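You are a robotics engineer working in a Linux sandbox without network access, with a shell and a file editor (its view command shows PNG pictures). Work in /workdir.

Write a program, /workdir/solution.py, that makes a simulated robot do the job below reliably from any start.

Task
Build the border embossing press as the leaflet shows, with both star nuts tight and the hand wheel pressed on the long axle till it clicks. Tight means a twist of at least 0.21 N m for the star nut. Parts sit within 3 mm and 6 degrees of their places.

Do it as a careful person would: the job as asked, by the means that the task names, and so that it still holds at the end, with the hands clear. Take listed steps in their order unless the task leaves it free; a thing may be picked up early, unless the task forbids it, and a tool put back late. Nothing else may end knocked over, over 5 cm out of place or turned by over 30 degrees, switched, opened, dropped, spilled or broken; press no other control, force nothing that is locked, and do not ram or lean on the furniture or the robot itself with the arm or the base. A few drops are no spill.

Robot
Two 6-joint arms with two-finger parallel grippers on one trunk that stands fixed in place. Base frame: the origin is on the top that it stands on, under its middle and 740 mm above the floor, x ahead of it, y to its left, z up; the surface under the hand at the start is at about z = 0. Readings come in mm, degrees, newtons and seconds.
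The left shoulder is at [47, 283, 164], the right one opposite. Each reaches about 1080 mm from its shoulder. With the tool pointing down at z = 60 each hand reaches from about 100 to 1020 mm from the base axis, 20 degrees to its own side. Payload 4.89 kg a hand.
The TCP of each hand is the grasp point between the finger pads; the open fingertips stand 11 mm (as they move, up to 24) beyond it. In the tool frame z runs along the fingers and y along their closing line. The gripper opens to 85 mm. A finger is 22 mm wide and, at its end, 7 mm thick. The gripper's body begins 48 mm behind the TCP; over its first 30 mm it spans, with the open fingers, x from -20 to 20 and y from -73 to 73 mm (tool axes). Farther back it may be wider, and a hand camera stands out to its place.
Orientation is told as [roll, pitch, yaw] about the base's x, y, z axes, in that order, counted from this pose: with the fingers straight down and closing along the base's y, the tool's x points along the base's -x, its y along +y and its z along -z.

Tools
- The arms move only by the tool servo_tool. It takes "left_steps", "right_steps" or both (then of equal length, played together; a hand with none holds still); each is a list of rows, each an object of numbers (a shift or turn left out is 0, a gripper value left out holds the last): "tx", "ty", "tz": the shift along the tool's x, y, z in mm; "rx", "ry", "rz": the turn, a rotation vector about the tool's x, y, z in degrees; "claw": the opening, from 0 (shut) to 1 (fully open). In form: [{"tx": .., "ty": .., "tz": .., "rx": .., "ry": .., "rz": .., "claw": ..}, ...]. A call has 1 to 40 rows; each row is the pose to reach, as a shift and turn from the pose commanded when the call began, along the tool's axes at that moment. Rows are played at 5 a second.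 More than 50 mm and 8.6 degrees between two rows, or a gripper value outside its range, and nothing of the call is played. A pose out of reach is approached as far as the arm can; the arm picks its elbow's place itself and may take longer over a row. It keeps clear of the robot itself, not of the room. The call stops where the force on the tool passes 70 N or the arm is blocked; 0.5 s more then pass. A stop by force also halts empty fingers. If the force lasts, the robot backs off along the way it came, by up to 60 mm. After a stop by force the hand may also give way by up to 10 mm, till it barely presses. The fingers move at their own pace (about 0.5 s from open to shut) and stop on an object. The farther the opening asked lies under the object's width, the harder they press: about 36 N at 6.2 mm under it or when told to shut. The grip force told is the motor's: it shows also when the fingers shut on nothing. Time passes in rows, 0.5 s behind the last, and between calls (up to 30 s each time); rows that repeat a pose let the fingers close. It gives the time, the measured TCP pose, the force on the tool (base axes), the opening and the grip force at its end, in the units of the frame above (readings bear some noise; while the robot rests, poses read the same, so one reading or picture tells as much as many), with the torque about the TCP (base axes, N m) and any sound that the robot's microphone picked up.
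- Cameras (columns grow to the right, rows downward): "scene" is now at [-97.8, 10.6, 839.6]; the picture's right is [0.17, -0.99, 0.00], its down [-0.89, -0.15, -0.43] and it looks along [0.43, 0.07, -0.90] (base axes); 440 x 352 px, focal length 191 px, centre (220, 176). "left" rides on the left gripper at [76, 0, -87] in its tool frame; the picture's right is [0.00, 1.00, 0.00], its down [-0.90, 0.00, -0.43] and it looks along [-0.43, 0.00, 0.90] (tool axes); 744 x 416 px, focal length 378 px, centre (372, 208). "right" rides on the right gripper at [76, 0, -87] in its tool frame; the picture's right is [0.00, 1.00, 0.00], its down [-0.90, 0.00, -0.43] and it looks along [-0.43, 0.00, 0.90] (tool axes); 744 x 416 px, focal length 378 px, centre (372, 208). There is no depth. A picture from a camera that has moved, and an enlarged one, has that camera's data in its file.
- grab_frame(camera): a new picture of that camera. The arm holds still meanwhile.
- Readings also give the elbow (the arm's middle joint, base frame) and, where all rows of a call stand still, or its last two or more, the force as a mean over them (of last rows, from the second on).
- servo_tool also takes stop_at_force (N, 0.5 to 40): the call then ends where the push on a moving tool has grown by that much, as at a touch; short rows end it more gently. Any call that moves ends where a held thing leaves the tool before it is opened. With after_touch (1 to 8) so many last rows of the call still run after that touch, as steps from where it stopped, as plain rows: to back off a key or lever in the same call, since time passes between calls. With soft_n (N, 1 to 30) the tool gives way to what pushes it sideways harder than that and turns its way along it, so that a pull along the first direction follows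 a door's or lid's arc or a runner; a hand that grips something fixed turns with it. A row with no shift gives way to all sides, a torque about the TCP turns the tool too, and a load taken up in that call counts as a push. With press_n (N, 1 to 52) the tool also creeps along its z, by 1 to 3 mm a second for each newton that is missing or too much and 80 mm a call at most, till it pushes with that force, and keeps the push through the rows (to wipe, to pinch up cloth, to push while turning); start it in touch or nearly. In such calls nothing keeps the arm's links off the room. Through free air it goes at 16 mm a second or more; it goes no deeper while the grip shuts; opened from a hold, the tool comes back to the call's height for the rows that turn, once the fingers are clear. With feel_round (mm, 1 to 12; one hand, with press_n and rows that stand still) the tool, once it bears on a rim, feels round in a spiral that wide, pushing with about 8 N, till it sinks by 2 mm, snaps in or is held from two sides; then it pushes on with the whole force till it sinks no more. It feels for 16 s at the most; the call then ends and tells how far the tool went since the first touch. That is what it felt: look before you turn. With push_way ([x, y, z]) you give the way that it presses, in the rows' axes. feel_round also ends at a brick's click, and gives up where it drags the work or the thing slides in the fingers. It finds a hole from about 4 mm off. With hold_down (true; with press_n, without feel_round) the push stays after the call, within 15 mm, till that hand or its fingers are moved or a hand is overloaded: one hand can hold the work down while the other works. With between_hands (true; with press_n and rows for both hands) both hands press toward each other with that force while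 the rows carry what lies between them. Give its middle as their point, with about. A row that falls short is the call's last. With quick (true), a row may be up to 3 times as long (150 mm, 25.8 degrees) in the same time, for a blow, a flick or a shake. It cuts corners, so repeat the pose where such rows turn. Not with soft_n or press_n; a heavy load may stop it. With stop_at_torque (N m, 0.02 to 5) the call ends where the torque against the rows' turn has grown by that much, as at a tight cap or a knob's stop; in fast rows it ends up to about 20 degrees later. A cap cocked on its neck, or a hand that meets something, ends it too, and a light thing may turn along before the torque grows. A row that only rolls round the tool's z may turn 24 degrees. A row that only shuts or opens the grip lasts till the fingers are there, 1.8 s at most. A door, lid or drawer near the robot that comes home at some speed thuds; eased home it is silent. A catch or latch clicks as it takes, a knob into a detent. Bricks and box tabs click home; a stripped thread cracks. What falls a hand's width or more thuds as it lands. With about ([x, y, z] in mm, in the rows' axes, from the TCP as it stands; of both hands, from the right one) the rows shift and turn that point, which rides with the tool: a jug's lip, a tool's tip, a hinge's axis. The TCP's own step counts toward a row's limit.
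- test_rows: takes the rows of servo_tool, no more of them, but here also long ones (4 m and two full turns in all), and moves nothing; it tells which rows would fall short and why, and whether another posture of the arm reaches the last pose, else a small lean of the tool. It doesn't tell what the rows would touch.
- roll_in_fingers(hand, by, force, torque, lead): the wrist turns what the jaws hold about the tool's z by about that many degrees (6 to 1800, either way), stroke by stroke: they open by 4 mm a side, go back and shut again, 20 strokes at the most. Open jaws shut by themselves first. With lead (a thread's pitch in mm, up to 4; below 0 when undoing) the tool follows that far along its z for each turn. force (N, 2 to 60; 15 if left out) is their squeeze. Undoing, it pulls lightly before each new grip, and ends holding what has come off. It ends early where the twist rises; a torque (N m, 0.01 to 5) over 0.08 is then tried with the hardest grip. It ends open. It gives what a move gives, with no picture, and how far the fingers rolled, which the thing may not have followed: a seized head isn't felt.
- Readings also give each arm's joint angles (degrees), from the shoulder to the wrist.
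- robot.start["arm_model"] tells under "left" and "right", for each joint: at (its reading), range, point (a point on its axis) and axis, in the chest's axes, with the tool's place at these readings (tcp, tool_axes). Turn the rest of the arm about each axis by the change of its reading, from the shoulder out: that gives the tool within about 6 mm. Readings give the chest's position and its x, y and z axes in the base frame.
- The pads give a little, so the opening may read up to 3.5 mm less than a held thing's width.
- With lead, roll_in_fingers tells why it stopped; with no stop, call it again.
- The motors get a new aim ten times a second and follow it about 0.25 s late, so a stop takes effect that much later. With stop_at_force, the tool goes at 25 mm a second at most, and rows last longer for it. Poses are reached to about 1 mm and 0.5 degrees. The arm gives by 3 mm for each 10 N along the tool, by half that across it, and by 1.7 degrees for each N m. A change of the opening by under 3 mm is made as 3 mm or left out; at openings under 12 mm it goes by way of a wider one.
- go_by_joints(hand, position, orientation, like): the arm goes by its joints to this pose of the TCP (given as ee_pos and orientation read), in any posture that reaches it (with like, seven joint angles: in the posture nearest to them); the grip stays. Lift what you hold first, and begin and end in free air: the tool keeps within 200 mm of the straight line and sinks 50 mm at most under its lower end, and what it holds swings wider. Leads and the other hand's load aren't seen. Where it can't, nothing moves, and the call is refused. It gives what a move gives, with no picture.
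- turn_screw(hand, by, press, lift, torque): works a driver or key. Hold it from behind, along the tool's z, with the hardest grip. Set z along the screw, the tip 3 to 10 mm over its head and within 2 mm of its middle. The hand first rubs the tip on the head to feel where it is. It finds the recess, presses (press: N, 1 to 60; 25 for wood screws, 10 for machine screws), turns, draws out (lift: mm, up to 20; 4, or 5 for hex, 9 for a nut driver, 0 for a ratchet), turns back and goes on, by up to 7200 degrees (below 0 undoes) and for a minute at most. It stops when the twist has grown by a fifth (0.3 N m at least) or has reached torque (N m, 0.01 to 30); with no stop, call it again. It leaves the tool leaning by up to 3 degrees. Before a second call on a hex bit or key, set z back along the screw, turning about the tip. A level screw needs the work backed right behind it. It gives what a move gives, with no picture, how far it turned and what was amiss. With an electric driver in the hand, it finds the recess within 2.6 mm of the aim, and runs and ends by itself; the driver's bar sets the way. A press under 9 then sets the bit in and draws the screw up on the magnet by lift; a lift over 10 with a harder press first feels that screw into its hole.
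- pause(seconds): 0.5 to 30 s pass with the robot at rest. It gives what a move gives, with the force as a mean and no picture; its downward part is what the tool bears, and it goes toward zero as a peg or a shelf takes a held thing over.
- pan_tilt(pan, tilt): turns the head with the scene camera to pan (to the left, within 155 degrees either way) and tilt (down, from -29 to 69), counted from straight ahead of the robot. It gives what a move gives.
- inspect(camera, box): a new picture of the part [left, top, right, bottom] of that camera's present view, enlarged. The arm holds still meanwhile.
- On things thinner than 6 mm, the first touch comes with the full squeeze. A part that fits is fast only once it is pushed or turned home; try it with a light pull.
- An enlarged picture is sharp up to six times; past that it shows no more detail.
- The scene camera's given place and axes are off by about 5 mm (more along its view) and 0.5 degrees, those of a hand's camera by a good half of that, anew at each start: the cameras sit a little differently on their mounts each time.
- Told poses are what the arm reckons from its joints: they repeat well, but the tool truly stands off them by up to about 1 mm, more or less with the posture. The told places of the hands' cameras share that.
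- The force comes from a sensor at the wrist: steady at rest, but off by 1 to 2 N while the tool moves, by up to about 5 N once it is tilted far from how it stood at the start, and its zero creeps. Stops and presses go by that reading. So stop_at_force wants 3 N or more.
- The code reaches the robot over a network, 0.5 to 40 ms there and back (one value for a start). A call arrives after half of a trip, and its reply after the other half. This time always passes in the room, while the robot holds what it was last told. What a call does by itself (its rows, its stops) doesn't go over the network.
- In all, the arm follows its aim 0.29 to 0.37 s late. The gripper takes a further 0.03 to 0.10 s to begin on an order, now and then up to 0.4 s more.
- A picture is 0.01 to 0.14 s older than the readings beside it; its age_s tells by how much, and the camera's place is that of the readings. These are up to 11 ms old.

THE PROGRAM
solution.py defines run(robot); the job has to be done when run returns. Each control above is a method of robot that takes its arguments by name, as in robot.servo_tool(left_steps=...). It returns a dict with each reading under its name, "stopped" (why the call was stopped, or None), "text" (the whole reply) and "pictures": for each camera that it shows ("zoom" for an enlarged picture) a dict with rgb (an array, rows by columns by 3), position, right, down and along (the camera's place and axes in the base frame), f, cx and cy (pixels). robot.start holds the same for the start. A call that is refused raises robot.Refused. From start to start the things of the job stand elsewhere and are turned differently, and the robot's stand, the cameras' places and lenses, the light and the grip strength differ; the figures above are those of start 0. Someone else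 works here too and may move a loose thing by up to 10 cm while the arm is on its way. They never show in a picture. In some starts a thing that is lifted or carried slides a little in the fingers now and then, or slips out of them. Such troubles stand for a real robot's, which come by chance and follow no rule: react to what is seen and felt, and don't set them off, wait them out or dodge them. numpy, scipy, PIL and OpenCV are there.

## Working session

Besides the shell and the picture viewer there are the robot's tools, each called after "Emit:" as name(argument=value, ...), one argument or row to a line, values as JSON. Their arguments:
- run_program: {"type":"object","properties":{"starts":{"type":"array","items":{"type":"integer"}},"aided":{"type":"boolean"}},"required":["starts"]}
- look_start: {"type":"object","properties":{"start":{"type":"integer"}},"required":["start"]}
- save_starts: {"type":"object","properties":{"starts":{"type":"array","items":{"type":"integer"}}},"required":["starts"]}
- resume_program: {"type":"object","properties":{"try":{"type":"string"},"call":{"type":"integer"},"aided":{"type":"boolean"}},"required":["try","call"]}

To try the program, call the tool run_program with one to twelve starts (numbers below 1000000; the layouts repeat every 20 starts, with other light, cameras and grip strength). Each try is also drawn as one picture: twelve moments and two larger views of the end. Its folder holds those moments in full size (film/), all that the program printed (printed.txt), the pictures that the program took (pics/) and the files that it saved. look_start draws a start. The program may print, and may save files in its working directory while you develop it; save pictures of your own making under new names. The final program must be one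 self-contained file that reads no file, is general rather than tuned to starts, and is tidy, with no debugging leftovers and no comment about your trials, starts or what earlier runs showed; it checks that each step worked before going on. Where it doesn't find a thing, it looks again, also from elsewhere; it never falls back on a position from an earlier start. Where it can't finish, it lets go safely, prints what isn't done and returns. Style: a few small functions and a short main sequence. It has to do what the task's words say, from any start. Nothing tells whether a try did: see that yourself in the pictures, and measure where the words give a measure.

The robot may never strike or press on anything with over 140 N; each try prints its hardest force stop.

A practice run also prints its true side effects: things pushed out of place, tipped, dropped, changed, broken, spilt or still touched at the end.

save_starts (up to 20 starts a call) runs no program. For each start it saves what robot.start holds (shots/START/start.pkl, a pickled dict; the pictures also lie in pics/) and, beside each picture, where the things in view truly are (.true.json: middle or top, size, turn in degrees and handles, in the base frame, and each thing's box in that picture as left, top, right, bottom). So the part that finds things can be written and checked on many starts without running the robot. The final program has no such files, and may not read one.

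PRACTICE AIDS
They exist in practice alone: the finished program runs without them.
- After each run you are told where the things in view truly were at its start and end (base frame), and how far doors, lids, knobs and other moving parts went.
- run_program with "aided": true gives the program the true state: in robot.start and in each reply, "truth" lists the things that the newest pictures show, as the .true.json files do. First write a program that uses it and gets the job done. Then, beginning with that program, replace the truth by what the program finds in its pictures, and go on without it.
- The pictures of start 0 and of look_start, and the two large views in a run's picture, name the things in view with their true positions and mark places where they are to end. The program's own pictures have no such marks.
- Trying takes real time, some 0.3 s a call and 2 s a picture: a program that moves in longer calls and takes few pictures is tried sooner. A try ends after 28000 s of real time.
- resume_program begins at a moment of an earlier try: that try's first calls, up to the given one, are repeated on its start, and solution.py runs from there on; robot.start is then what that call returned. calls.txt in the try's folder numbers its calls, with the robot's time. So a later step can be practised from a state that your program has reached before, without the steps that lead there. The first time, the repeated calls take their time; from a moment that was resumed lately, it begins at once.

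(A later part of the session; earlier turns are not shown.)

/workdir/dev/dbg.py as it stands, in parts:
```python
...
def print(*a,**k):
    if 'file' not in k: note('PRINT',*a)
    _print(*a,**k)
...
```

```bash
cd /workdir && cat src/80_build.py; cat dev/dbg.py dev/lg.sh dev/build.sh dev/ed.py
```

```text
# ---------------------------------------------------------------- building

# Where a part sits in the frame's axes, over how many mm it is guided, from how far before that it is brought in,
# how the tool may lean, and the way it goes in.
Seat = collections.namedtuple("Seat", "kind middle depth run_up leans way", defaults=[(0, -15, 15, -30, 30), -Z])
SIDES = [(STUD[1] + 0.3) * Y, -(STUD[1] + 0.3) * Y]
SEATS = ([Seat(BRASS, side + 38 * Z, 72, 20) for side in SIDES] + [Seat(RUBBER, 45.4 * Z, 8, 82, [0])]
         + [Seat(WHITE, side + 61 * Z, 56, 20) for side in SIDES] + [Seat(PATTERN, 75.6 * Z, 8, 52, [0])]
         + [Seat(BLACK, side + 89 * Z, 26, 20) for side in SIDES]
         + [Seat(TRAY, x * X + 42.9 * Z, 9.5, 12) for x in (50.2, -50.2)] + [Seat(PLATE, 106.5 * Z, 20, 12, [0])]
         + [Seat(NUT, stud + 118.5 * Z, 12, 12, [0]) for stud in (STUD, -STUD)]
         + [Seat(WHEEL, 45.4 * Z - 77 * Y, 16, 12, (30, 45, 60), Y)])
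PITCH, THREAD = 1.25, 7.8  # of the studs, and how far a nut is screwed down
TWIST = 0.35               # N m on the nuts


class Builder(Workshop):
    """Takes the parts and builds them in."""

    def seat_pose(self, seat):
        return self.bench.frame @ pose(seat.middle)

    def take(self, plans, thing, views):
        """Picks a part up by the first plan that is in reach, and returns that plan."""
        for plan in itertools.islice(plans, 30):
            self.park(self.other(plan.arm))
            if self.try_going(plan.arm, backed(plan.tool, APPROACH), plan.opening + 10, [plan.tool]):
                thing.tried.append(plan.tool)
                self.close_on(plan, thing, self.aim_at(plan, thing, views))
                return plan
        return None

    def aim_at(self, plan, thing, views):
        """The tool pose for the grasp, by a last look from just over the part."""
        kind, others, planned = thing.kind, self.bench.solids(thing), plan.tool @ inv(plan.grasp.hold)
        view = plan.arm.view(planned[:3, 3], kind.solid.radius + 12)
        place = refine([view] + views, kind.solid, planned, others, (3, 2, 1.3, 0.8, 0.8))
        thing.pose = kind.spun_like(place, planned) if kind in ROLLERS else place
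        note("hover", plan.arm.side, plan.grasp.width, plan.grasp.hold[:3, 3], turn_vector(plan.tool[:3, :3] @ TOOL_DOWN).round(), plan.opening, difference(planned, thing.pose), agreement([view], kind.solid, place, others))
        keep([view], [(kind.solid, place)], others)
        if agreement([view], kind.solid, place, others)[0] < 0.5:
            raise Trouble(f"the {kind.name} has moved")
        return thing.pose @ plan.grasp.hold

    def close_on(self, plan, thing, tool):
        arm = plan.arm
        arm.play([backed(tool, APPROACH)] * 2, plan.opening)
        arm.move(tool, step=5, stop_at_force=10)
        note("down", difference(tool, arm.pose), arm.force, arm.stopped)
        arrived = np.linalg.norm(difference(tool, arm.pose)[:3]) < 3.5
        if arrived:
            arm.grip(0)
        note("shut", arm.gap, arm.force)
        if not arrived or abs(arm.gap + 1.5 - plan.grasp.width) > 4:
            arm.grip(plan.opening)
            arm.move(backed(tool, APPROACH), step=10)
            raise Trouble(f"the fingers missed the {thing.kind.name}")
        arm.held, arm.hold = thing, inv(thing.pose) @ arm.pose
        if not arm.shift(APPROACH * Z, 5, stop_at_force=25):
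            self.release(arm)
            raise Trouble(f"the {thing.kind.name} doesn't come free")

    def release(self, arm):
        thing = arm.held
        thing.pose, arm.held = arm.part_pose(), None
        arm.grip(arm.gap + 9)
        arm.play([backed(arm.aim, by) for by in (5, 20, 50, 80)])

    def resting_places(self, arm):
        """Poses in which the held part could be laid on a free part of the board; last, where it came from."""
        kind, obstacles = arm.held.kind, self.obstacles(arm.held)
        ups = [alike[:3, :3] @ up for up in resting_ups(kind) for alike in kind.alike]
        for up in sorted(ups, key=lambda up: angle(up, Z) + 2 * angle(up, -arm.hold[:3, 2]))[:4]:
            if (goal := resting_place(arm, self.bench, kind, Grasp(arm.hold, arm.gap, 0), up, obstacles)) is not None:
                yield goal
        yield arm.held.pose

    def put_down(self, arm, wanted=()):
        """Takes the held part over the first resting place in reach, lowers it till it touches, and lets go."""
        for goal in itertools.chain(wanted, self.resting_places(arm)):
            if self.try_going(arm, shifted(goal, 30 * Z) @ arm.hold):
                break
        arm.shift(-(apply(arm.part_pose(), arm.held.kind.solid.corners)[:, 2].min() + 10) * Z, 4, stop_at_force=4)
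        note("set down", difference(goal, arm.part_pose()), arm.force)
        self.release(arm)

    def relay(self, thing, views):
        """Lays a part down afresh, in the open and more upright; tells whether it could be taken."""
        plan = self.take(staging_plans(self.arms, self.bench, thing), thing, views)
        if plan:
            self.put_down(plan.arm, [plan.goal])
        return bool(plan)

    def choose(self, seat):
        if not self.bench.loose(seat.kind):
            self.find_missing()
        if not self.bench.loose(seat.kind):
            raise Trouble(f"no {seat.kind.name} is to be seen")
        return min(self.bench.loose(seat.kind), key=lambda thing: 150 * len(thing.tried)
                   + np.linalg.norm(difference(thing.pose, self.seat_pose(seat))[:3]))

    def fetch(self, seat):
        """Picks up a part so that it can go into the seat, and returns the plan; None if it sits there already."""
        for _ in range(6):
            thing = self.choose(seat)
            views = self.examine(thing)
            if seat.kind is not WHEEL and self.check(thing, seat):
                return None
            neighbours = self.bench.neighbours(thing, 30)
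            on_top = [other for other in neighbours if lies_on(other, thing)]
            if any(self.relay(other, self.examine(other)) for other in on_top):
                continue
            if plan := self.take(fitting_plans(self.arms, self.bench, thing, seat), thing, views):
                return plan
            if not self.relay(thing, views) and not any(self.relay(other, self.examine(other)) for other in neighbours):
                thing.tried.append(thing.pose)
                break
        raise Trouble(f"the {seat.kind.name} can't be taken as it lies")

    def watch(self, arm, place):
        """Brings the free hand's camera to where it sees the held part across the other camera's line of sight."""
        helper, tool, middle, options = self.other(arm), place @ arm.hold, place[:3, 3], []
        points = apply(place, 1.02 * arm.held.kind.solid.edges()[0][::9])
        blinds = self.bench.solids(arm.held) + [(hand_shape(round(arm.gap)), tool)]
        for slant, yaw in itertools.product((60, 45), range(-150, 151, 15)):
            look = looking(middle, 320, slant, yaw)
            options.append((awkwardness(helper, look) + (60 - slant) / 2 + 8 * helper.sign * np.sin(np.radians(yaw))
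                            + 20 * max(0, unit(eye_of(look) - middle) @ unit(eye_of(tool) - middle) - 0.3)
                            + 30 * hidden_share(points, eye_of(look), blinds), look))
        self.go_to_any(helper, [look for _, look in sorted(options, key=lambda option: option[0])[:20]])

    def sight(self, arm, thing, guess):
        """Where a part near the press is, seen by both hands' cameras with the frame as their common reference."""
        kind, frame, others = thing.kind, self.bench.frame, self.bench.solids(thing)
        views = [one.view(guess[:3, 3], max(60, kind.solid.radius)) for one in (arm, self.other(arm))]
        views[1].hand.append((hand_shape(round(arm.gap)), arm.pose))
        for view in views:
            seen = refine([view], FRAME, frame, others[1:] + [(kind.solid, guess)], (3, 2, 2, 1.3, 0.8, 0.8),
                          frame, np.diag([1] * 3 + [3] * 3))
            note("  frame", difference(frame, seen), agreement([view], FRAME, seen, others[1:] + [(kind.solid, guess)]))
            view.shift = frame @ inv(seen)
        place = track(views, kind, guess, arm.pose[:3, :3], others)
        note("  part", difference(guess, place), [agreement([v], kind.solid, place, others) for v in views])
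        keep(views, [(FRAME, frame), (kind.solid, place)], others)
        return place

    def measure(self, arm):
        """Finds out how the part sits in the fingers."""
        arm.feel()
        arm.hold = inv(self.sight(arm, arm.held, arm.part_pose())) @ arm.pose

    def line_up(self, arm, goal, way):
        """Moves the held part to a pose, checking by sight."""
        kind = arm.held.kind
        for _ in range(4):
            goal = kind.spun_like(goal, arm.part_pose())
            nose = (kind.solid.corners @ goal[:3, :3].T @ way).max() * (way @ goal[:3, :3])
            error = difference(arm.part_pose(), goal)
            moved = abs(error).max() < 4 or arm.move(goal @ arm.hold, step=10, stop_at_force=8)
            if not (moved and arm.settle(goal @ arm.hold, apply(inv(arm.hold), nose))):
                return False
            note("  error", error, difference(arm.part_pose(), goal))
            if abs(error).max() < 1.5:
                break
            self.measure(arm)
        return True

    def slide_in(self, arm, goal, way):
        """Slides the held part to its goal, wiggling it under a light push where it hangs; tells whether it is there."""
        def left():
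            return difference(arm.part_pose(), goal)[:3] @ way

        push = {"press_n": 8, "push_way": (way @ arm.aim[:3, :3]).tolist()}
        for radius in (None, 0, 1.5, 2.5, 3.5):
            if radius:
                arm.play([shifted(arm.aim, by) for by in circle(radius, axis=way, sides=16)] + [arm.aim] * 2, **push)
            elif radius == 0:
                arm.play([arm.aim] * 2, feel_round=2.5, **push)
            arm.shift((left() + 3) * way, 5, stop_at_force=6)
            note("in", radius, difference(goal, arm.part_pose()), arm.force)
            if left() > 1.3 and radius is None:
                self.measure(arm)
            if left() < 1.3:
                return True
        return False

    def insert(self, arm, goal, seat):
        """Carries the held part to its seat and slides it in: a nut up to its thread, the wheel up to its catch."""
        way = self.bench.frame[:3, :3] @ seat.way
        entry = shifted(goal, -(seat.depth + 5) * way)
        outside = shifted(entry, -seat.run_up * way)
        self.go(arm, outside @ arm.hold)
        self.watch(arm, entry)
        for _ in range(2):
            self.measure(arm)
            final = seat.kind.spun_like(goal, arm.part_pose()) @ arm.hold
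            if room_to_release(arm, final, arm.gap + 1.5, self.obstacles(arm.held)) < -0.5:
                raise Trouble(f"the {seat.kind.name} has shifted in the fingers")
            if self.line_up(arm, entry, way) and self.slide_in(arm, shifted(goal, THREAD * (seat.kind is NUT) * Z), way):
                return
            arm.shift(difference(arm.part_pose(), outside)[:3] @ way * way, 5, stop_at_force=30)
        raise Trouble(f"the {seat.kind.name} doesn't go into its place")

    def screw_down(self, arm, goal):
        """Runs the nut down its stud till the twist is reached, setting the hand upright now and then."""
        upright = pose(goal[:3, 3], swing(arm.pose[:3, 2], -Z) @ arm.pose[:3, :3])
        upright = shifted(upright, arm.hold[2, 3] * Z + (1, 1, 0) * (arm.part_pose() - goal)[:3, 3])
        turns_done, tight = 0, False
        while not tight and turns_done < THREAD / PITCH + 4:
            turns_done += max(0.5, arm.roll(720, force=15, torque=TWIST, lead=PITCH) / 360)
            tight = "torque" in (arm.stopped or "")
            note("rolled", turns_done, difference(upright, arm.pose), arm.stopped)
            arm.move(shifted(upright, max(0, THREAD - PITCH * turns_done) * Z), stop_at_force=15)
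        if tight and turns_done < THREAD / PITCH - 2:
            arm.roll(-360 * min(5, turns_done + 1), force=30, lead=-PITCH)
            arm.shift(30 * Z, 5, stop_at_force=25)
            raise Trouble("the star nut has jammed on its stud")
        self.release(arm)
        if not tight:
            raise Trouble("the star nut doesn't take hold on its stud")

    def press_on(self, arm, way):
        """Pushes the wheel on, harder and harder, till it clicks; then eases off and lets go."""
        def clicked():
            return "snap" in arm.sounds or "click" in arm.sounds

        rest = arm.force
        for _ in range(12):
            if not clicked() and (rest - arm.force) @ way < 45:
                arm.shift(2 * way)
                note("press", arm.force, arm.sounds)
        for _ in range(12):
            if (rest - arm.force) @ way > 4:
                arm.shift(-1.2 * way)
        if not clicked():
            arm.shift(-35 * way, 5, stop_at_force=30)
            raise Trouble("the hand wheel doesn't click")
        self.release(arm)

    def check(self, thing, seat):
        """Counts a part as built in if it is seen in its seat; tells whether it is."""
        seats = [thing.kind.spun_like(self.seat_pose(seat) @ alike, thing.pose) for alike in thing.kind.alike]
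        errors = [(difference(place, thing.pose), place) for place in seats]
        error, place = min(errors, key=lambda pair: np.linalg.norm(pair[0]))
        thing.built_in = np.linalg.norm(error[:3]) < 2.2 and np.linalg.norm(error[3:]) < 4.5
        note("check", thing.kind.name, error, thing.built_in) if abs(error).max() < 30 else None
        return thing.built_in

    def install(self, seat):
        plan = self.fetch(seat)
        if plan is None:
            return
        arm, thing = plan.arm, plan.arm.held
        arm.sounds = ""
        self.insert(arm, plan.goal, seat)
        if seat.kind is NUT:
            self.screw_down(arm, plan.goal)
        elif seat.kind is WHEEL:
            self.press_on(arm, self.bench.frame[:3, :3] @ seat.way)
        else:
            self.release(arm)
        thing.pose = self.sight(arm, thing, seat.kind.spun_like(plan.goal, thing.pose))
        if not self.check(thing, seat):
            self.examine(thing)
            if not self.check(thing, seat):
                raise Trouble(f"the {seat.kind.name} doesn't sit right")

    def free_hands(self):
        """Puts away what the hands hold, and looks for what has fallen out of them."""
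        for arm in self.arms:
            if arm.held and arm.gap >= 5:
                self.put_down(arm)
            elif arm.held:
                thing, near, arm.held = arm.held, arm.part_pose()[:3, 3], None
                self.bench.things.remove(thing)
                arm.shift(max(0, 200 - arm.pose[2, 3]) * Z, 5, stop_at_force=15)
                self.find_missing(near)


def attempt(action, refusal, tries):
    """Carries out an action, if need be several times; tells whether it succeeded."""
    for _ in range(tries):
        try:
            action()
            return True
        except (Trouble, refusal) as trouble:
            print(f"Hitch: {trouble}.")
    return False


def run(robot):
    robot = Counted(robot)  # dev
    builder, to_do = Builder(robot), list(SEATS)
    resume(builder, to_do)  # dev

    def next_step():
        builder.free_hands()
        builder.install(to_do[0])

    if builder.bench or attempt(builder.survey, robot.Refused, 2):
        while to_do and attempt(next_step, robot.Refused, 7):
            to_do.pop(0)
            save(builder, len(SEATS) - len(to_do))  # dev
        attempt(builder.free_hands, robot.Refused, 3)
    for arm in (arm for arm in builder.arms if not arm.held):
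        attempt(functools.partial(builder.park, arm), robot.Refused, 2)
    print("Not done: " + ", ".join(seat.kind.name for seat in to_do) if to_do else "The press is built.")


import pickle, time, os
_CALLS=[0]; _T0=time.time()
def note(*a):
    def f(x):
        if isinstance(x,np.ndarray): return np.round(x,1).tolist()
        if isinstance(x,(float,np.floating)): return round(float(x),2)
        if isinstance(x,(tuple,list)): return [f(y) for y in x]
        return x
    with open('log.txt','a') as o: print(f'[{_CALLS[0]}]',*[f(x) for x in a],file=o,flush=True)
_print=print
def print(*a,**k):
    if 'file' not in k: note('PRINT',*a)
    _print(*a,**k)
def keep(views,things,others=()):
    ims=[]
    for view in views:
        im=cv2.resize(view.rgb[:,:,::-1].copy(),(744,416)); k=744/view.size[0]
        for s,p in things:
            for u,v in view.project(visible_edges(view,s,p,[o for o in list(others)+things if o[0] is not s])[0]): cv2.circle(im,(int(((u+.5)*k-.5)*16),int(((v+.5)*k-.5)*16)),10,(0,255,0),-1,cv2.LINE_AA,4)
        ims.append(im[::-1,::-1])
    if ims: cv2.imwrite(f'k{_CALLS[0]:03d}.jpg',np.hstack(ims),[1,80])
_B=[None]
def state(w):
    b=w.bench
    return dict(calls=_CALLS[0],arms=[dict(mount=a.mount,blue=a.blue,hold=a.hold,foot=a.foot,held=a.held and b.things.index(a.held)) for a in w.arms],
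        board=b.board,bare=np.packbits(b.bare),frame=b.frame,leaflet=b.fixed[-1][1],borders=[p for _,p in b.borders],things=[(t.kind.name,t.pose,t.built_in) for t in b.things])
def dump(views):
    pickle.dump(dict(state=state(_B[0]),views=[dict(told=v.told,mount=v.mount,focal=v.focal,centre=v.centre,png=cv2.imencode('.png',v.rgb)[1],blue=v.blue,tool=v.hand[0][1]) for v in views]),open(f'views_{_CALLS[0]}.pkl','wb'))
class Counted:
    def __init__(s,r): 
        s.r=r; s.start=dict(r.start); s.Refused=r.Refused
        if len(s.start.get('pictures',{}))<3: s.start['pictures']=pickle.load(open('/workdir/shots/0/start.pkl','rb'))['pictures']
    def __getattr__(s,n):
        def call(**k):
            _CALLS[0]+=1; r=getattr(s.r,n)(**k)
            extra=[l for l in r['text'].split('\n') if not l.startswith(('clock','left_','right_','chest','head ','left joints','right joints')) and 'changed by as much' not in l and 'every row is in' not in l]
            if extra and n not in ('inspect','grab_frame'): note('  #',n,' / '.join(extra)[:130 if n=='test_rows' else 400])
            return r
        return call
def save(w,name):
    pickle.dump(state(w),open(f'state_{name}.pkl','wb')); note('SAVED',name,'real %.0f cpu %.0f'%(time.time()-_T0,time.process_time()))
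def bench_of(st):
    b=Bench.__new__(Bench); K={k.name:k for k in NEEDED}
    b.bare=np.unpackbits(st['bare'])[:GRID[...,0].size].reshape(GRID.shape[:2])>0
    b.board,b.frame=st['board'],st['frame']; b.fixed=[(ARM_FOOT,pose(a['foot'])) for a in st['arms']]+[(LEAFLET,st['leaflet'])]; b.things=[]; b.borders=[(BORDER,p) for p in st['borders']]
    for n,p,i in st['things']: b.things.append(Thing(K[n],p)); b.things[-1].built_in=i
    return b
def restore(w,path):
    st=pickle.load(open(path,'rb')); _CALLS[0]=st['calls']; b=w.bench=bench_of(st)
    for a,d in zip(w.arms,st['arms']): a.mount,a.blue,a.hold=d['mount'],d['blue'],d['hold']; a.held=None if d['held'] is None else b.things[d['held']]
RESUME=None
def resume(w,to_do):
    _B[0]=w
    if RESUME:
        restore(w,RESUME); del to_do[:sum(t.built_in for t in w.bench.things)]
#!/bin/bash
# lg.sh run [from [to]]: the log without the routine lines
f=$(ls -d /workdir/runs/$1*/ | head -1)log.txt
awk -v a=${2:-0} -v b=${3:-99999} '{n=substr($1,2)+0; if(n>=a&&n<=b) print}' $f | grep -vE "${X:-  frame |  part |  error }" | sed -E 's/; the commanded pose.*//; s/, / /g; s/\.0\b//g; s/# test_rows (left|right).*\(row [0-9]+: ([^;]*).*/# test \1 \2/' | cut -c1-${W:-190} | uniq -c -f1 | sed -E 's/^ +1 //; s/^ +([0-9]+) /\1x /'
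#!/bin/bash
# build.sh [state.pkl]: dev build (optionally resuming); build.sh final: strips the dev lines
cd /workdir
if [ "$1" = final ]; then cat src/*.py | grep -vE '^\s*(note|keep|dump)\(|# dev$' | sed 's/builder.bench or attempt/attempt/' > solution.py
else cat src/*.py dev/dbg.py > solution.py; [ -n "$1" ] && echo "RESUME='/workdir/$1'" >> solution.py; fi
python3 -m py_compile solution.py && wc -l solution.py
def sub(path, old, new, count=1):
    path='/workdir/src/'+path if '/' not in path else path
    s=open(path).read(); assert old in s, (path, old); open(path,'w').write(s.replace(old,new,count))
def between(path, start, end, new):
    path='/workdir/src/'+path if '/' not in path else path
    s=open(path).read(); a=s.index(start); b=s.index(end,a+1) if end else len(s); open(path,'w').write(s[:a]+new+s[b:])
```

```bash
cd /workdir && for s in 7 15 2; do echo == $s; grep -nE "leant|blocked|PRINT" runs/023_start$s/log.txt | head -8 | cut -c1-330; done; ls runs/023_start15 | head -30; cat src/30_fit.py src/35_search.py
```

```text
== 7
168:[372]   # servo_tool the left wrist leant on something, up to 60 N / hardest press of base, trunk or arm so far: 60 N / stops so far: 1 / stopped in row 12 (left hand): the arm was blocked (hand on something outside); the commanded pose is now the measured one
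169:[374]   # servo_tool the left wrist leant on something, up to 38 N / hardest press of base, trunk or arm so far: 60 N / stops so far: 2 / stopped in row 3 (left hand): the arm was blocked (hand on something outside); the commanded pose is now the measured one
170:[376]   # servo_tool the left wrist leant on something, up to 47 N / hardest press of base, trunk or arm so far: 60 N / stops so far: 3 / stopped in row 3 (left hand): the arm was blocked (hand on something outside); the commanded pose is now the measured one
171:[378]   # servo_tool the left wrist leant on something, up to 54 N / hardest press of base, trunk or arm so far: 60 N / stops so far: 4 / stopped in row 2 (left hand): the arm was blocked (hand on something outside); the commanded pose is now the measured one
172:[380]   # servo_tool the left wrist leant on something, up to 59 N / hardest press of base, trunk or arm so far: 60 N / stops so far: 5 / stopped in row 2 (left hand): the arm was blocked (hand on something outside); the commanded pose is now the measured one
173:[382]   # servo_tool the left wrist leant on something, up to 57 N / hardest press of base, trunk or arm so far: 60 N / stops so far: 6 / stopped in row 2 (left hand): the arm was blocked (hand on something outside); the commanded pose is now the measured one
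174:[384]   # servo_tool the left wrist leant on something, up to 57 N / hardest press of base, trunk or arm so far: 60 N / stops so far: 7 / stopped in row 2 (left hand): the arm was blocked (hand on something outside); the commanded pose is now the measured one
175:[386]   # servo_tool the left wrist leant on something, up to 57 N / hardest press of base, trunk or arm so far: 60 N / stops so far: 8 / stopped in row 2 (left hand): the arm was blocked (hand on something outside); the commanded pose is now the measured one
== 15
194:[434] PRINT Hitch: the feed tray has moved.
234:[521] PRINT Hitch: the star nut has moved.
236:[531]   # servo_tool the right wrist leant on something, up to 157 N / hardest press of base, trunk or arm so far: 143 N / stops so far: 1 / stopped in row 17 (right hand): the arm was blocked (hand on something outside); the commanded pose is now the measured one
237:[533]   # servo_tool the right wrist leant on something, up to 36 N / hardest press of base, trunk or arm so far: 143 N / stops so far: 2 / stopped in row 3 (right hand): the arm was blocked (hand on something outside); the commanded pose is now the measured one
238:[535]   # servo_tool the right wrist leant on something, up to 60 N / hardest press of base, trunk or arm so far: 143 N / stops so far: 3 / stopped in row 3 (right hand): the arm was blocked (hand on something outside); the commanded pose is now the measured one
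239:[537]   # servo_tool the right wrist leant on something, up to 103 N / hardest press of base, trunk or arm so far: 143 N / stops so far: 4 / stopped in row 3 (right hand): the arm was blocked (hand on something outside); the commanded pose is now the measured one
240:[539]   # servo_tool the right wrist leant on something, up to 55 N / hardest press of base, trunk or arm so far: 143 N / stops so far: 5 / stopped in row 2 (right hand): the arm was blocked (hand on something outside); the commanded pose is now the measured one
241:[541]   # servo_tool the right wrist leant on something, up to 90 N / hardest press of base, trunk or arm so far: 143 N / stops so far: 6 / stopped in row 3 (right hand): the arm was blocked (hand on something outside); the commanded pose is now the measured one
== 2
19:[82]   # servo_tool the left wrist leant on something, up to 48 N / stops so far: 1 / stopped in row 21 (left hand): the arm was blocked (hand on something outside); the commanded pose is now the measured one
20:[84]   # servo_tool the left wrist leant on something, up to 64 N / stops so far: 2 / stopped in row 3 (left hand): the arm was blocked (hand on something outside); the commanded pose is now the measured one
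21:[86]   # servo_tool the left wrist leant on something, up to 76 N / stops so far: 3 / stopped in row 3 (left hand): the arm was blocked (hand on something outside); the commanded pose is now the measured one
22:[88]   # servo_tool the left wrist leant on something, up to 84 N / hardest press of base, trunk or arm so far: 70 N / stops so far: 4 / stopped in row 3 (left hand): the arm was blocked (hand on something outside); the commanded pose is now the measured one
23:[90]   # servo_tool the left wrist leant on something, up to 95 N / hardest press of base, trunk or arm so far: 73 N / stops so far: 5 / stopped in row 3 (left hand): the arm was blocked (hand on something outside); the commanded pose is now the measured one
24:[92]   # servo_tool the left wrist leant on something, up to 170 N / hardest press of base, trunk or arm so far: 73 N / stops so far: 6 / stopped in row 2 (left hand): the arm was blocked (hand on something outside); the commanded pose is now the measured one
25:[94]   # servo_tool the left wrist leant on something, up to 130 N / hardest press of base, trunk or arm so far: 96 N / stops so far: 7 / stopped in row 2 (left hand): the arm was blocked (hand on something outside); the commanded pose is now the measured one
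26:[96]   # servo_tool the left wrist leant on something, up to 75 N / hardest press of base, trunk or arm so far: 96 N / stops so far: 8 / stopped in row 2 (left hand): the arm was blocked (hand on something outside); the commanded pose is now the measured one
calls.txt
film
film.png
k090.jpg
k093.jpg
k108.jpg
k111.jpg
k122.jpg
k126.jpg
k131.jpg
k139.jpg
k142.jpg
k153.jpg
k159.jpg
k165.jpg
k173.jpg
k176.jpg
k187.jpg
k192.jpg
k197.jpg
k206.jpg
k209.jpg
k220.jpg
k225.jpg
k230.jpg
k238.jpg
k241.jpg
k252.jpg
k257.jpg
k262.jpg
# ---------------------------------------------------------------- fitting shapes to pictures

class View:
    """A picture with its camera's pose, and the hand's own parts that hide some of it."""

    def __init__(self, picture, mount, hand, blue):
        axes = np.column_stack([picture[key] for key in ("right", "down", "along")])
        self.told = pose(picture["position"], Rotation.from_matrix(axes).as_matrix())
        self.mount = mount      # how the camera sits, relative to where it is told to be
        self.shift = np.eye(4)  # a correction for this one picture
        self.focal, self.centre = picture["f"], np.array([picture["cx"], picture["cy"]]) - 0.5
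        self.rgb = np.asarray(picture["rgb"])
        self.size = np.array(self.rgb.shape[1::-1])
        self.hand, self.blue = list(hand), blue
        self.blurs = {}

    @property
    def camera(self):
        return self.shift @ self.told @ self.mount

    @property
    def eye(self):
        return self.camera[:3, 3]

    def project(self, points):
        local = apply(inv(self.camera), points)
        return self.centre + self.focal * local[..., :2] / np.maximum(local[..., 2:], 1)

    def shows(self, points, margin=2):
        pixels = self.project(points)
        return np.all((pixels > margin) & (pixels < self.size - 1 - margin), axis=-1)

    def scale(self, point):
        """Pixels per mm at that point."""
        return self.focal / max(apply(inv(self.camera), point)[2], 1)

    def tones(self, blur):
        """The picture's logarithmic colours, blurred by about so many pixels."""
        blur = 0.7 * 1.5 ** round(np.log(max(blur, 0.7) / 0.7) / np.log(1.5))
        if blur not in self.blurs:
            self.blurs[blur] = cv2.GaussianBlur(np.log(self.rgb.astype(np.float32) + 25), (0, 0), blur)
        return self.blurs[blur]

    def outline(self, things, grow=0):
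        """A mask of the pixels that the things, as (solid, pose), cover."""
        mask = np.zeros(self.size[::-1], np.uint8)
        for solid, place in things:
            for piece in solid.pieces:
                points = apply(place, piece)
                if apply(inv(self.camera), points)[:, 2].min() > 5:
                    pixels = (self.project(points).clip(-20000, 20000) * 16).astype(np.int32)
                    cv2.fillConvexPoly(mask, cv2.convexHull(pixels), 1, shift=4)
        return cv2.dilate(mask, np.ones((2 * grow + 1,) * 2, np.uint8)) > 0


def sample(image, pixels):
    pixels = pixels.astype(np.float32)
    return cv2.remap(image, pixels[..., 0], pixels[..., 1], cv2.INTER_LINEAR, borderMode=cv2.BORDER_REPLICATE)


def visible_edges(view, solid, place, others=()):
    """The edge points in sight: place, direction, the outward way across the edge, and weight."""
    point, along, n1, n2, length, sharp = solid.edges()
    eye = apply(inv(place), view.eye)
    sight = unit(eye - point)
    face1, face2 = np.sum(n1 * sight, axis=1), np.sum(n2 * sight, axis=1)
    rim = face1 * face2 <= 0
    across = np.cross(along, sight)
    foreshortening = np.linalg.norm(across, axis=1)
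    across = unit(across) * np.where(np.sum(across * (n1 + n2), axis=1) < 0, -1, 1)[:, None]
    world = apply(place, point)
    index = np.flatnonzero((rim | sharp & (face1 > 0.12) & (face2 > 0.12)) & (foreshortening > 0.25)
                           & view.shows(world))
    index = index[~solid.hides(point[index] + 0.1 * unit(n1 + n2)[index], eye)]
    for other, where in list(others) + view.hand:
        back = inv(where)
        index = index[~other.hides(apply(back, world[index]), apply(back, view.eye))]
    weight = length * foreshortening * np.where(rim, 1, 0.5)
    return world[index], along[index] @ place[:3, :3].T, across[index] @ place[:3, :3].T, weight[index]


def match_edges(view, solid, place, reach, others=()):
    """For each edge point in sight, how far across it the picture's edge lies and how clear that is."""
    point, along, across, weight = visible_edges(view, solid, place, others)
    if not len(point):
        return point, across, weight, weight, weight
    scale = view.scale(place[:3, 3])
    reach = max(reach, 2.5 / scale)
    tones = view.tones(reach * scale / 6)
    offsets = np.linspace(-reach, reach, 21)
    line = point[:, None] + offsets[:, None] * across[:, None]
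    profile = np.mean([sample(tones, view.project(line + k * along[:, None])) for k in (-0.5, 0, 0.5)], axis=0)
    slope = np.linalg.norm(profile[:, 2:] - profile[:, :-2], axis=2) * 2.5
    before, here, after = slope[:, :-2], slope[:, 1:-1], slope[:, 2:]
    clear = np.where((here >= before) & (here > after), here / (here + 0.15), 0)
    best = np.argmax(clear * np.exp(-(offsets[2:-2] / reach) ** 2), axis=1)
    before, here, after, clear = (v[np.arange(len(best)), best] for v in (before, here, after, clear))
    fine = ((after - before) / (4 * here - 2 * before - 2 * after + 1e-9)).clip(-0.5, 0.5)
    return point, across, offsets[2 + best] + fine * reach / 10, clear, weight


def edge_equations(view, solid, place, reach, others=()):
    """Weighted linear equations of a small move of the thing and of the camera on its mount."""
    point, across, miss, clear, weight = match_edges(view, solid, place, reach, others)
    weight = np.sqrt(weight * clear ** 2 / (1 + (3 * miss / max(reach, 0.6)) ** 2))
    thing = np.c_[across, np.radians(np.cross(point - place[:3, 3], across))]
    axes = view.camera[:3, :3]
    camera = -np.c_[across @ axes, np.radians(np.cross(point - view.eye, across)) @ axes]
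    return thing * weight[:, None], camera * weight[:, None], miss * weight


def refine(views, solid, place, others=(), reaches=(4, 3, 2, 2, 2, 1.3, 1.3, 0.8, 0.8), prior=None, firmness=None):
    """Moves a pose till the solid's edges lie on the pictures'; firmness ties it to the prior pose."""
    for reach in reaches:
        equations = [edge_equations(view, solid, place, reach, others) for view in views]
        matrix = [e[0] for e in equations] + [np.diag([0.3] * 3 + [0.1] * 3)]
        target = [e[2] for e in equations] + [np.zeros(6)]
        if prior is not None:
            matrix.append(firmness)
            target.append(firmness @ difference(place, prior))
        place = nudged(place, np.linalg.lstsq(np.vstack(matrix), np.concatenate(target), rcond=None)[0])
    return place


def agreement(views, solid, place, others=()):
    """The share of the solid's edges in sight that the pictures show, and their length."""
    found = total = 0
    for view in views:
        _, _, miss, clear, weight = match_edges(view, solid, place, 1.2, others)
        slack = max(0.5, 0.8 / view.scale(place[:3, 3]))
        found += weight @ (np.minimum(1, clear / 0.5) ** 2 * np.exp(-(miss / slack) ** 2))
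        total += weight.sum()
    return found / (total + 1e-9), total


class Patch:
    """The edges around a point as one view shows them, sorted by direction, for trying out many poses."""

    BINS = 12

    def __init__(self, view, middle, radius, slack):
        self.view, self.middle, self.cell = view, middle, max(0.9, radius / 36)
        self.axes = swing(Z, middle - view.eye)
        self.half, span = int((1.3 * radius + slack) / self.cell) + 2, int(slack / self.cell)
        grid = np.mgrid[-self.half:self.half + 1, -self.half:self.half + 1].transpose(1, 2, 0) * self.cell
        tones = sample(view.tones(0.6 * self.cell * view.scale(middle)), view.project(middle + grid @ self.axes.T[:2]))
        du, dv = np.gradient(tones, axis=(0, 1))
        tensor = np.sum((du + 1j * dv) ** 2, axis=2)
        strength = np.abs(tensor) / (np.abs(tensor) + 0.04 ** 2)
        ways = np.arange(self.BINS)[:, None, None] * 2 * np.pi / self.BINS
        self.maps = (strength * np.exp(2.5 * (np.cos(np.angle(tensor) - ways) - 1))).astype(np.float32).ravel()
        self.shifts = np.mgrid[-span:span + 1, -span:span + 1].reshape(2, -1).T
        self.limit = self.half - span

    def best_shift(self, solid, rotation):
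        """How well the solid, turned so, fits at its best place, and the line of sight to that place."""
        point, _, across, weight = visible_edges(self.view, solid, pose(self.middle, rotation))
        sight, side = (point - self.view.eye) @ self.axes, 2 * self.half + 1
        flat = sight[:, :2] / sight[:, 2:] * np.linalg.norm(self.middle - self.view.eye) / self.cell
        u, v = (flat.round().astype(int).clip(-self.limit, self.limit) + self.half).T
        way = np.angle(across @ self.axes[:, 0] + 1j * (across @ self.axes[:, 1])) / np.pi * self.BINS
        index = (way.round().astype(int) % self.BINS * side + u) * side + v
        scores = weight @ (self.maps[index[:, None] + self.shifts @ (side, 1)] - 0.4)
        best = np.argmax(scores)
        return scores[best], unit(self.middle + self.axes[:, :2] @ self.shifts[best] * self.cell - self.view.eye)


def crossing(eyes, rays, near):
    """The point closest to the lines of sight."""
    across = [np.eye(3) - np.outer(ray, ray) for ray in rays] + [np.diag([1e-4, 1e-4, 0.02])]
    return np.linalg.solve(sum(across), sum(m @ p for m, p in zip(across, [*eyes, near])))


def distinct(rotations, kind, apart):
    """The rotations, without those that look like an earlier one."""
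    alike, kept, seen = np.array([a[:3, :3] for a in kind.alike]), [], np.zeros((0, 9))
    for rotation in rotations:
        if not np.any(seen @ rotation.ravel() > 1 + 2 * np.cos(np.radians(apart))):
            kept.append(rotation)
            seen = np.vstack([seen, (rotation @ alike).reshape(-1, 9)])
    return kept


@functools.cache
def resting_ups(kind):
    """The directions in a part that point up when it lies stably on a level top."""
    hull, faces = ConvexHull(kind.solid.corners), []
    middle = np.average([p.mean(axis=0) for p in kind.solid.pieces], 0, [ConvexHull(p).volume for p in kind.solid.pieces])
    for *normal, offset in np.unique(hull.equations.round(4), axis=0):
        foot = middle - (middle @ normal + offset) * np.array(normal)
        if np.all(hull.equations[:, :3] @ foot + hull.equations[:, 3] < 0.02):
            faces.append(-unit(normal))
    ups = []
    for up in sorted(faces, key=lambda up: -up[2]):
        if all(angle(a[:3, :3] @ up, other) > 10 for a in kind.alike for other in ups):
            ups.append(up)
    return ups


@functools.cache
def attitudes(kind, leaning):
    """Rotations to try: those of a part that lies level, or those of one that leans on something."""
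    level = distinct([turn(yaw * Z) @ swing(up, Z) for up in resting_ups(kind) for yaw in range(0, 360, 10)], kind, 8)
    if not leaning:
        return level
    return distinct([turn(tilt) @ rotation for rotation in level for tilt in circle(23, sides=8)], kind, 13)


def fit_quality(views, solid, place, others=()):
    """Evidence for a pose: the length of edges found, less a share of those looked for."""
    share, length = agreement(views, solid, place, others)
    return (share - 0.4) * length


def search(views, kind, middle, rotations, others=(), tries=4):
    """The best fitting pose of a part near a point, out of the given rotations."""
    solid = kind.solid
    patches = [Patch(view, middle, solid.radius, 6 + 0.3 * solid.radius) for view in views]
    guesses = []
    for rotation in rotations:
        scores, rays = zip(*(patch.best_shift(solid, rotation) for patch in patches))
        point = crossing([view.eye for view in views], rays, middle)
        apart = max(np.linalg.norm(np.cross(point - view.eye, ray)) for view, ray in zip(views, rays))
        guesses.append((sum(scores) - 4 * max(0, apart - 1.5), pose(point, rotation)))
    guesses.sort(key=lambda guess: -guess[0])
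    first = distinct([place[:3, :3] for _, place in guesses[:8 * tries]], kind, 25)[:tries]
    reaches = np.array([3, 2.5, 2, 1.5, 1.2, 0.8, 0.8]) * patches[0].cell
    fits = [refine(views, solid, place, others, reaches) for _, place in guesses[:8 * tries]
            if any(np.array_equal(place[:3, :3], rotation) for rotation in first)]
    fits.sort(key=lambda place: -fit_quality(views, solid, place, others))
    return max((refine(views, solid, place, others, (2, 2, 2, 1.3, 0.8, 0.8)) for place in fits[:2]),
               key=lambda place: fit_quality(views, solid, place, others))


def track(views, kind, guess, tool_axes, others):
    """The pose of a part that may have slid or pivoted between the pads since it was at the guess."""
    firmness = np.c_[np.zeros((3, 3)), np.diag([1.2, 0.4, 1.2]) @ tool_axes.T]
    pivoted = [turn(by * tool_axes[:, 1]) @ guess[:3, :3] for by in range(-48, 49, 8)]
    slid = search(views, kind, guess[:3, 3], pivoted, others, tries=2)
    kept, slid = (refine(views, kind.solid, start, others, prior=start, firmness=firmness) for start in (guess, slid))
    (share_kept, _), (share_slid, _) = (agreement(views, kind.solid, place, others) for place in (kept, slid))
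    place = slid if share_slid > max(share_kept + 0.06, 0.5) else kept
    return kind.spun_like(place, guess) if kind in ROLLERS else place


def fit_frame(view, guess, others=()):
    """The frame's pose in one view, from a guess that may be several mm off."""
    ray = Patch(view, guess[:3, 3], 125, 14).best_shift(FRAME, guess[:3, :3])[1]
    place = pose(view.eye + ray * np.linalg.norm(guess[:3, 3] - view.eye), guess[:3, :3])
    return refine([view], FRAME, place, others, (4, 3, 3, 2, 2, 1.3, 1.3, 0.8, 0.8))


def calibrate(views, guess):
    """The camera's true seat on its mount and the frame's pose, from views with the hand held differently."""
    seen = [inv(view.camera) @ fit_frame(view, guess) for view in views]

    def misfit(x):
        mount, frame = nudged(np.eye(4), x[:6]), nudged(guess, x[6:])
        errors = [difference(view.told @ mount @ one, frame) / (0.3, 0.3, 0.3, 0.1, 0.1, 0.1)
                  for view, one in zip(views, seen)]
        return np.r_[np.ravel(errors), x[:3] / 3, x[3:6] / 0.4, (frame[2, 3] - BOARD_TOP) / 0.3]

    x = least_squares(misfit, np.zeros(12), loss="soft_l1").x
    return nudged(np.eye(4), x[:6]), nudged(guess, x[6:])
```

```bash
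cd /workdir && cat dev/mock.py; tail -20 runs/023_start15/printed.txt | cut -c1-300; sed -n 1,5p runs/023_start15/calls.txt | cut -c1-300
```

```text
import sys,glob,pickle,time,os
os.makedirs('/tmp/mock',exist_ok=True); os.chdir('/tmp/mock')
for f in sorted(glob.glob('/workdir/src/*.py'))+['/workdir/dev/dbg.py']: exec(compile(open(f).read(),f,'exec'))
print=_print
def note(*a): _print(*[np.round(x,2).tolist() if isinstance(x,np.ndarray) else round(float(x),2) if isinstance(x,(float,np.floating)) else x for x in a])
np.set_printoptions(precision=1,suppress=True,linewidth=170)
class Mock:
    class Refused(Exception): pass
    def __init__(s): s.start=pickle.load(open('/workdir/shots/0/start.pkl','rb'))
    def test_rows(s,**k): return {'text':''}
def shop(path):
    w=Builder(Mock()); restore(w,glob.glob('/workdir/runs/'+path)[0]); _B[0]=w
    for a in w.arms: a.pose=a.aim=pose((400,a.sign*500,340),TOOL_DOWN)
    return w
def load_views(path):
    d=pickle.load(open(glob.glob('/workdir/runs/'+path)[0],'rb')); vs=[]
    for v in d['views']:
        t=v['told']; pic=dict(right=t[:3,0],down=t[:3,1],along=t[:3,2],position=t[:3,3],f=v['focal'],cx=v['centre'][0]+.5,cy=v['centre'][1]+.5,rgb=cv2.imdecode(v['png'],1))
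        vs.append(View(pic,v['mount'],[(finger_shape(85),v['tool'])],v['blue']))
    return bench_of(d['state']),vs
def draw(view,things,others=(),col=(0,255,0),im=None):
    if im is None: im=view.rgb[:,:,::-1].copy()
    for s,p in things:
        for u,v in view.project(visible_edges(view,s,p,others)[0]): cv2.circle(im,(int(u*16),int(v*16)),10,col,-1,cv2.LINE_AA,4)
    return im
def grid(ims,cols,out='/workdir/view/a.png',scale=1):
    ims=list(ims)+[ims[0]*0]*(-len(ims)%cols); M=np.vstack([np.hstack(ims[i:i+cols]) for i in range(0,len(ims),cols)])
    cv2.imwrite(out,cv2.resize(M,None,fx=scale,fy=scale,interpolation=cv2.INTER_AREA))
def desc(t): return f'{t[:3,3].round()} point {t[:3,2].round(2).tolist()} y {t[:3,1].round(2).tolist()}'
import json
def pic_views(run,calls,st):
    """views of the pictures taken at these call numbers"""
    d=glob.glob('/workdir/runs/'+run)[0]; fs=sorted(glob.glob(d+'/pics/*.json'),key=lambda f:int(os.path.basename(f).split('_')[0]))
    fs=[f for f in fs if not os.path.basename(f).startswith('000') and 'true' not in f]
    cs=[int(l.split()[0]) for l in open(d+'/calls.txt') if l.split()[-1] in('inspect','grab_frame')]
    out=[]
    for c,f in zip(cs[-len(fs):],fs):
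        if c in calls:
            p=json.load(open(f)); p['rgb']=cv2.imread(f[:-4]+'png')[:,:,::-1].copy(); out.append(p)
    return out
def as_view(p,arm,gap=85):
    v=View(p,arm.mount,[],arm.blue); v.hand=[(finger_shape(gap),v.told@inv(CAMERA))]; return v
Hitch: the feed tray has moved.
Hitch: the star nut has moved.
The press is built.
1 0.1 s test_rows
2 2.7 s servo_tool
3 2.8 s test_rows
4 5.0 s servo_tool
5 5.0 s grab_frame
```

```bash
cd /workdir && python3 - <<'E'
import cv2,numpy as np,glob
ims=[cv2.imread(f) for f in sorted(glob.glob('runs/023_start2/pics/*.png'))[:9]]
for f,i in zip(sorted(glob.glob('runs/023_start2/pics/*.png'))[:9],ims): print(f,i.shape)
ims=[cv2.resize(i,(600,336)) for i in ims]
cv2.imwrite('view/a.png',np.vstack([np.hstack(ims[i:i+3]) for i in (0,3,6)]))
E
ls runs/023_start2/film; cat shots/2/pics/000_scene.true.json | head -c 2500
```

```text
runs/023_start2/pics/000_left.png (416, 744, 3)
runs/023_start2/pics/000_right.png (416, 744, 3)
runs/023_start2/pics/000_scene.png (352, 440, 3)
runs/023_start2/pics/005_left.png (416, 744, 3)
runs/023_start2/pics/009_left.png (416, 744, 3)
runs/023_start2/pics/014_right.png (416, 744, 3)
runs/023_start2/pics/018_right.png (416, 744, 3)
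runs/023_start2/pics/024_zoom.png (416, 744, 3)
runs/023_start2/pics/028_zoom.png (416, 744, 3)
00_0s.png
01_26s.png
02_53s.png
03_103s.png
04_157s.png
05_197s.png
06_251s.png
07_338s.png
08_444s.png
09_556s.png
10_700s.png
11_833s.png
{"time_s": 0.0, "things": [{"name": "brass block", "centre": [522.0, 346.0, 11.0], "size": [21.0, 34.0, 16.0], "yaw": 28.0, "tilt": 90, "foot_top_z": [0.0, 21.0], "box": [174, 139, 181, 145]}, {"name": "brass block", "centre": [448.0, -277.0, 17.0], "size": [21.0, 34.0, 16.0], "yaw": 7.0, "tilt": 0, "foot_top_z": [9.0, 25.0], "box": [296, 167, 304, 173]}, {"name": "white block", "centre": [193.0, 227.0, 24.0], "size": [21.0, 34.0, 30.0], "yaw": -49.0, "tilt": 0, "foot_top_z": [9.0, 39.0], "box": [179, 197, 188, 208]}, {"name": "white block", "centre": [198.0, -68.0, 24.0], "size": [21.0, 34.0, 30.0], "yaw": 49.0, "tilt": 0, "foot_top_z": [9.0, 39.0], "box": [247, 207, 256, 218]}, {"name": "black block", "centre": [265.0, 261.0, 22.0], "size": [21.0, 34.0, 26.0], "yaw": -17.0, "tilt": 0, "foot_top_z": [9.0, 35.0], "box": [176, 183, 185, 191]}, {"name": "black block", "centre": [195.0, -169.0, 22.0], "size": [21.0, 34.0, 26.0], "yaw": 53.0, "tilt": 0, "foot_top_z": [9.0, 35.0], "box": [270, 212, 280, 222]}, {"name": "rubber roller", "centre": [440.0, 256.0, 24.0], "size": [29.0, 29.0, 146.0], "yaw": 180.0, "tilt": 90, "foot_top_z": [9.0, 38.0], "box": [176, 152, 205, 159]}, {"name": "pattern roller", "centre": [370.0, 265.0, 24.0], "size": [29.0, 29.0, 128.0], "yaw": -180.0, "tilt": 90, "foot_top_z": [9.0, 38.0], "box": [172, 163, 198, 171]}, {"name": "top plate", "centre": [440.0, -175.0, 21.0], "size": [132.0, 58.0, 8.0], "yaw": -90.0, "tilt": 0, "foot_top_z": [17.0, 25.0], "box": [264, 161, 293, 176]}, {"name": "feed tray", "centre": [356.0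, -336.0, 34.0], "size": [58.0, 60.0, 50.0], "yaw": -70.0, "tilt": 0, "foot_top_z": [9.0, 60.0], "box": [308, 178, 326, 193]}, {"name": "feed tray", "centre": [331.0, 420.0, 34.0], "size": [58.0, 60.0, 50.0], "yaw": 10.0, "tilt": 0, "foot_top_z": [9.0, 60.0], "box": [142, 160, 157, 174]}, {"name": "hand wheel", "centre": [251.0, -294.0, 32.0], "size": [47.0, 47.0, 22.0], "yaw": -141.0, "tilt": 89, "foot_top_z": [8.0, 57.0], "box": [302, 203, 311, 215]}, {"name": "star nut", "centre": [343.0, -198.0, 17.0], "size": [28.0, 27.0, 16.0], "yaw": 89.0, "tilt": 0, "foot_top_z": [9.0, 25.0], "box": [279, 184, 286, 190]}, {"name": "press leaflet", "centre": [621.0, 71.0, 133.0], "size": [420.0, 193.0, 265.0], "yaw": -91.0, "tilt": 0, "foot_top_z": [0.0, 265.0], "box": [190, 80, 286, 155]}, {"name": "teal ribbon reel", "centre": [670.0, -450.0, 10.0], "size": [80.0, 76.0, 20.0], "yaw": 90.0, "tilt": 0, "foot_top_z": [0.0, 20.0], 
```

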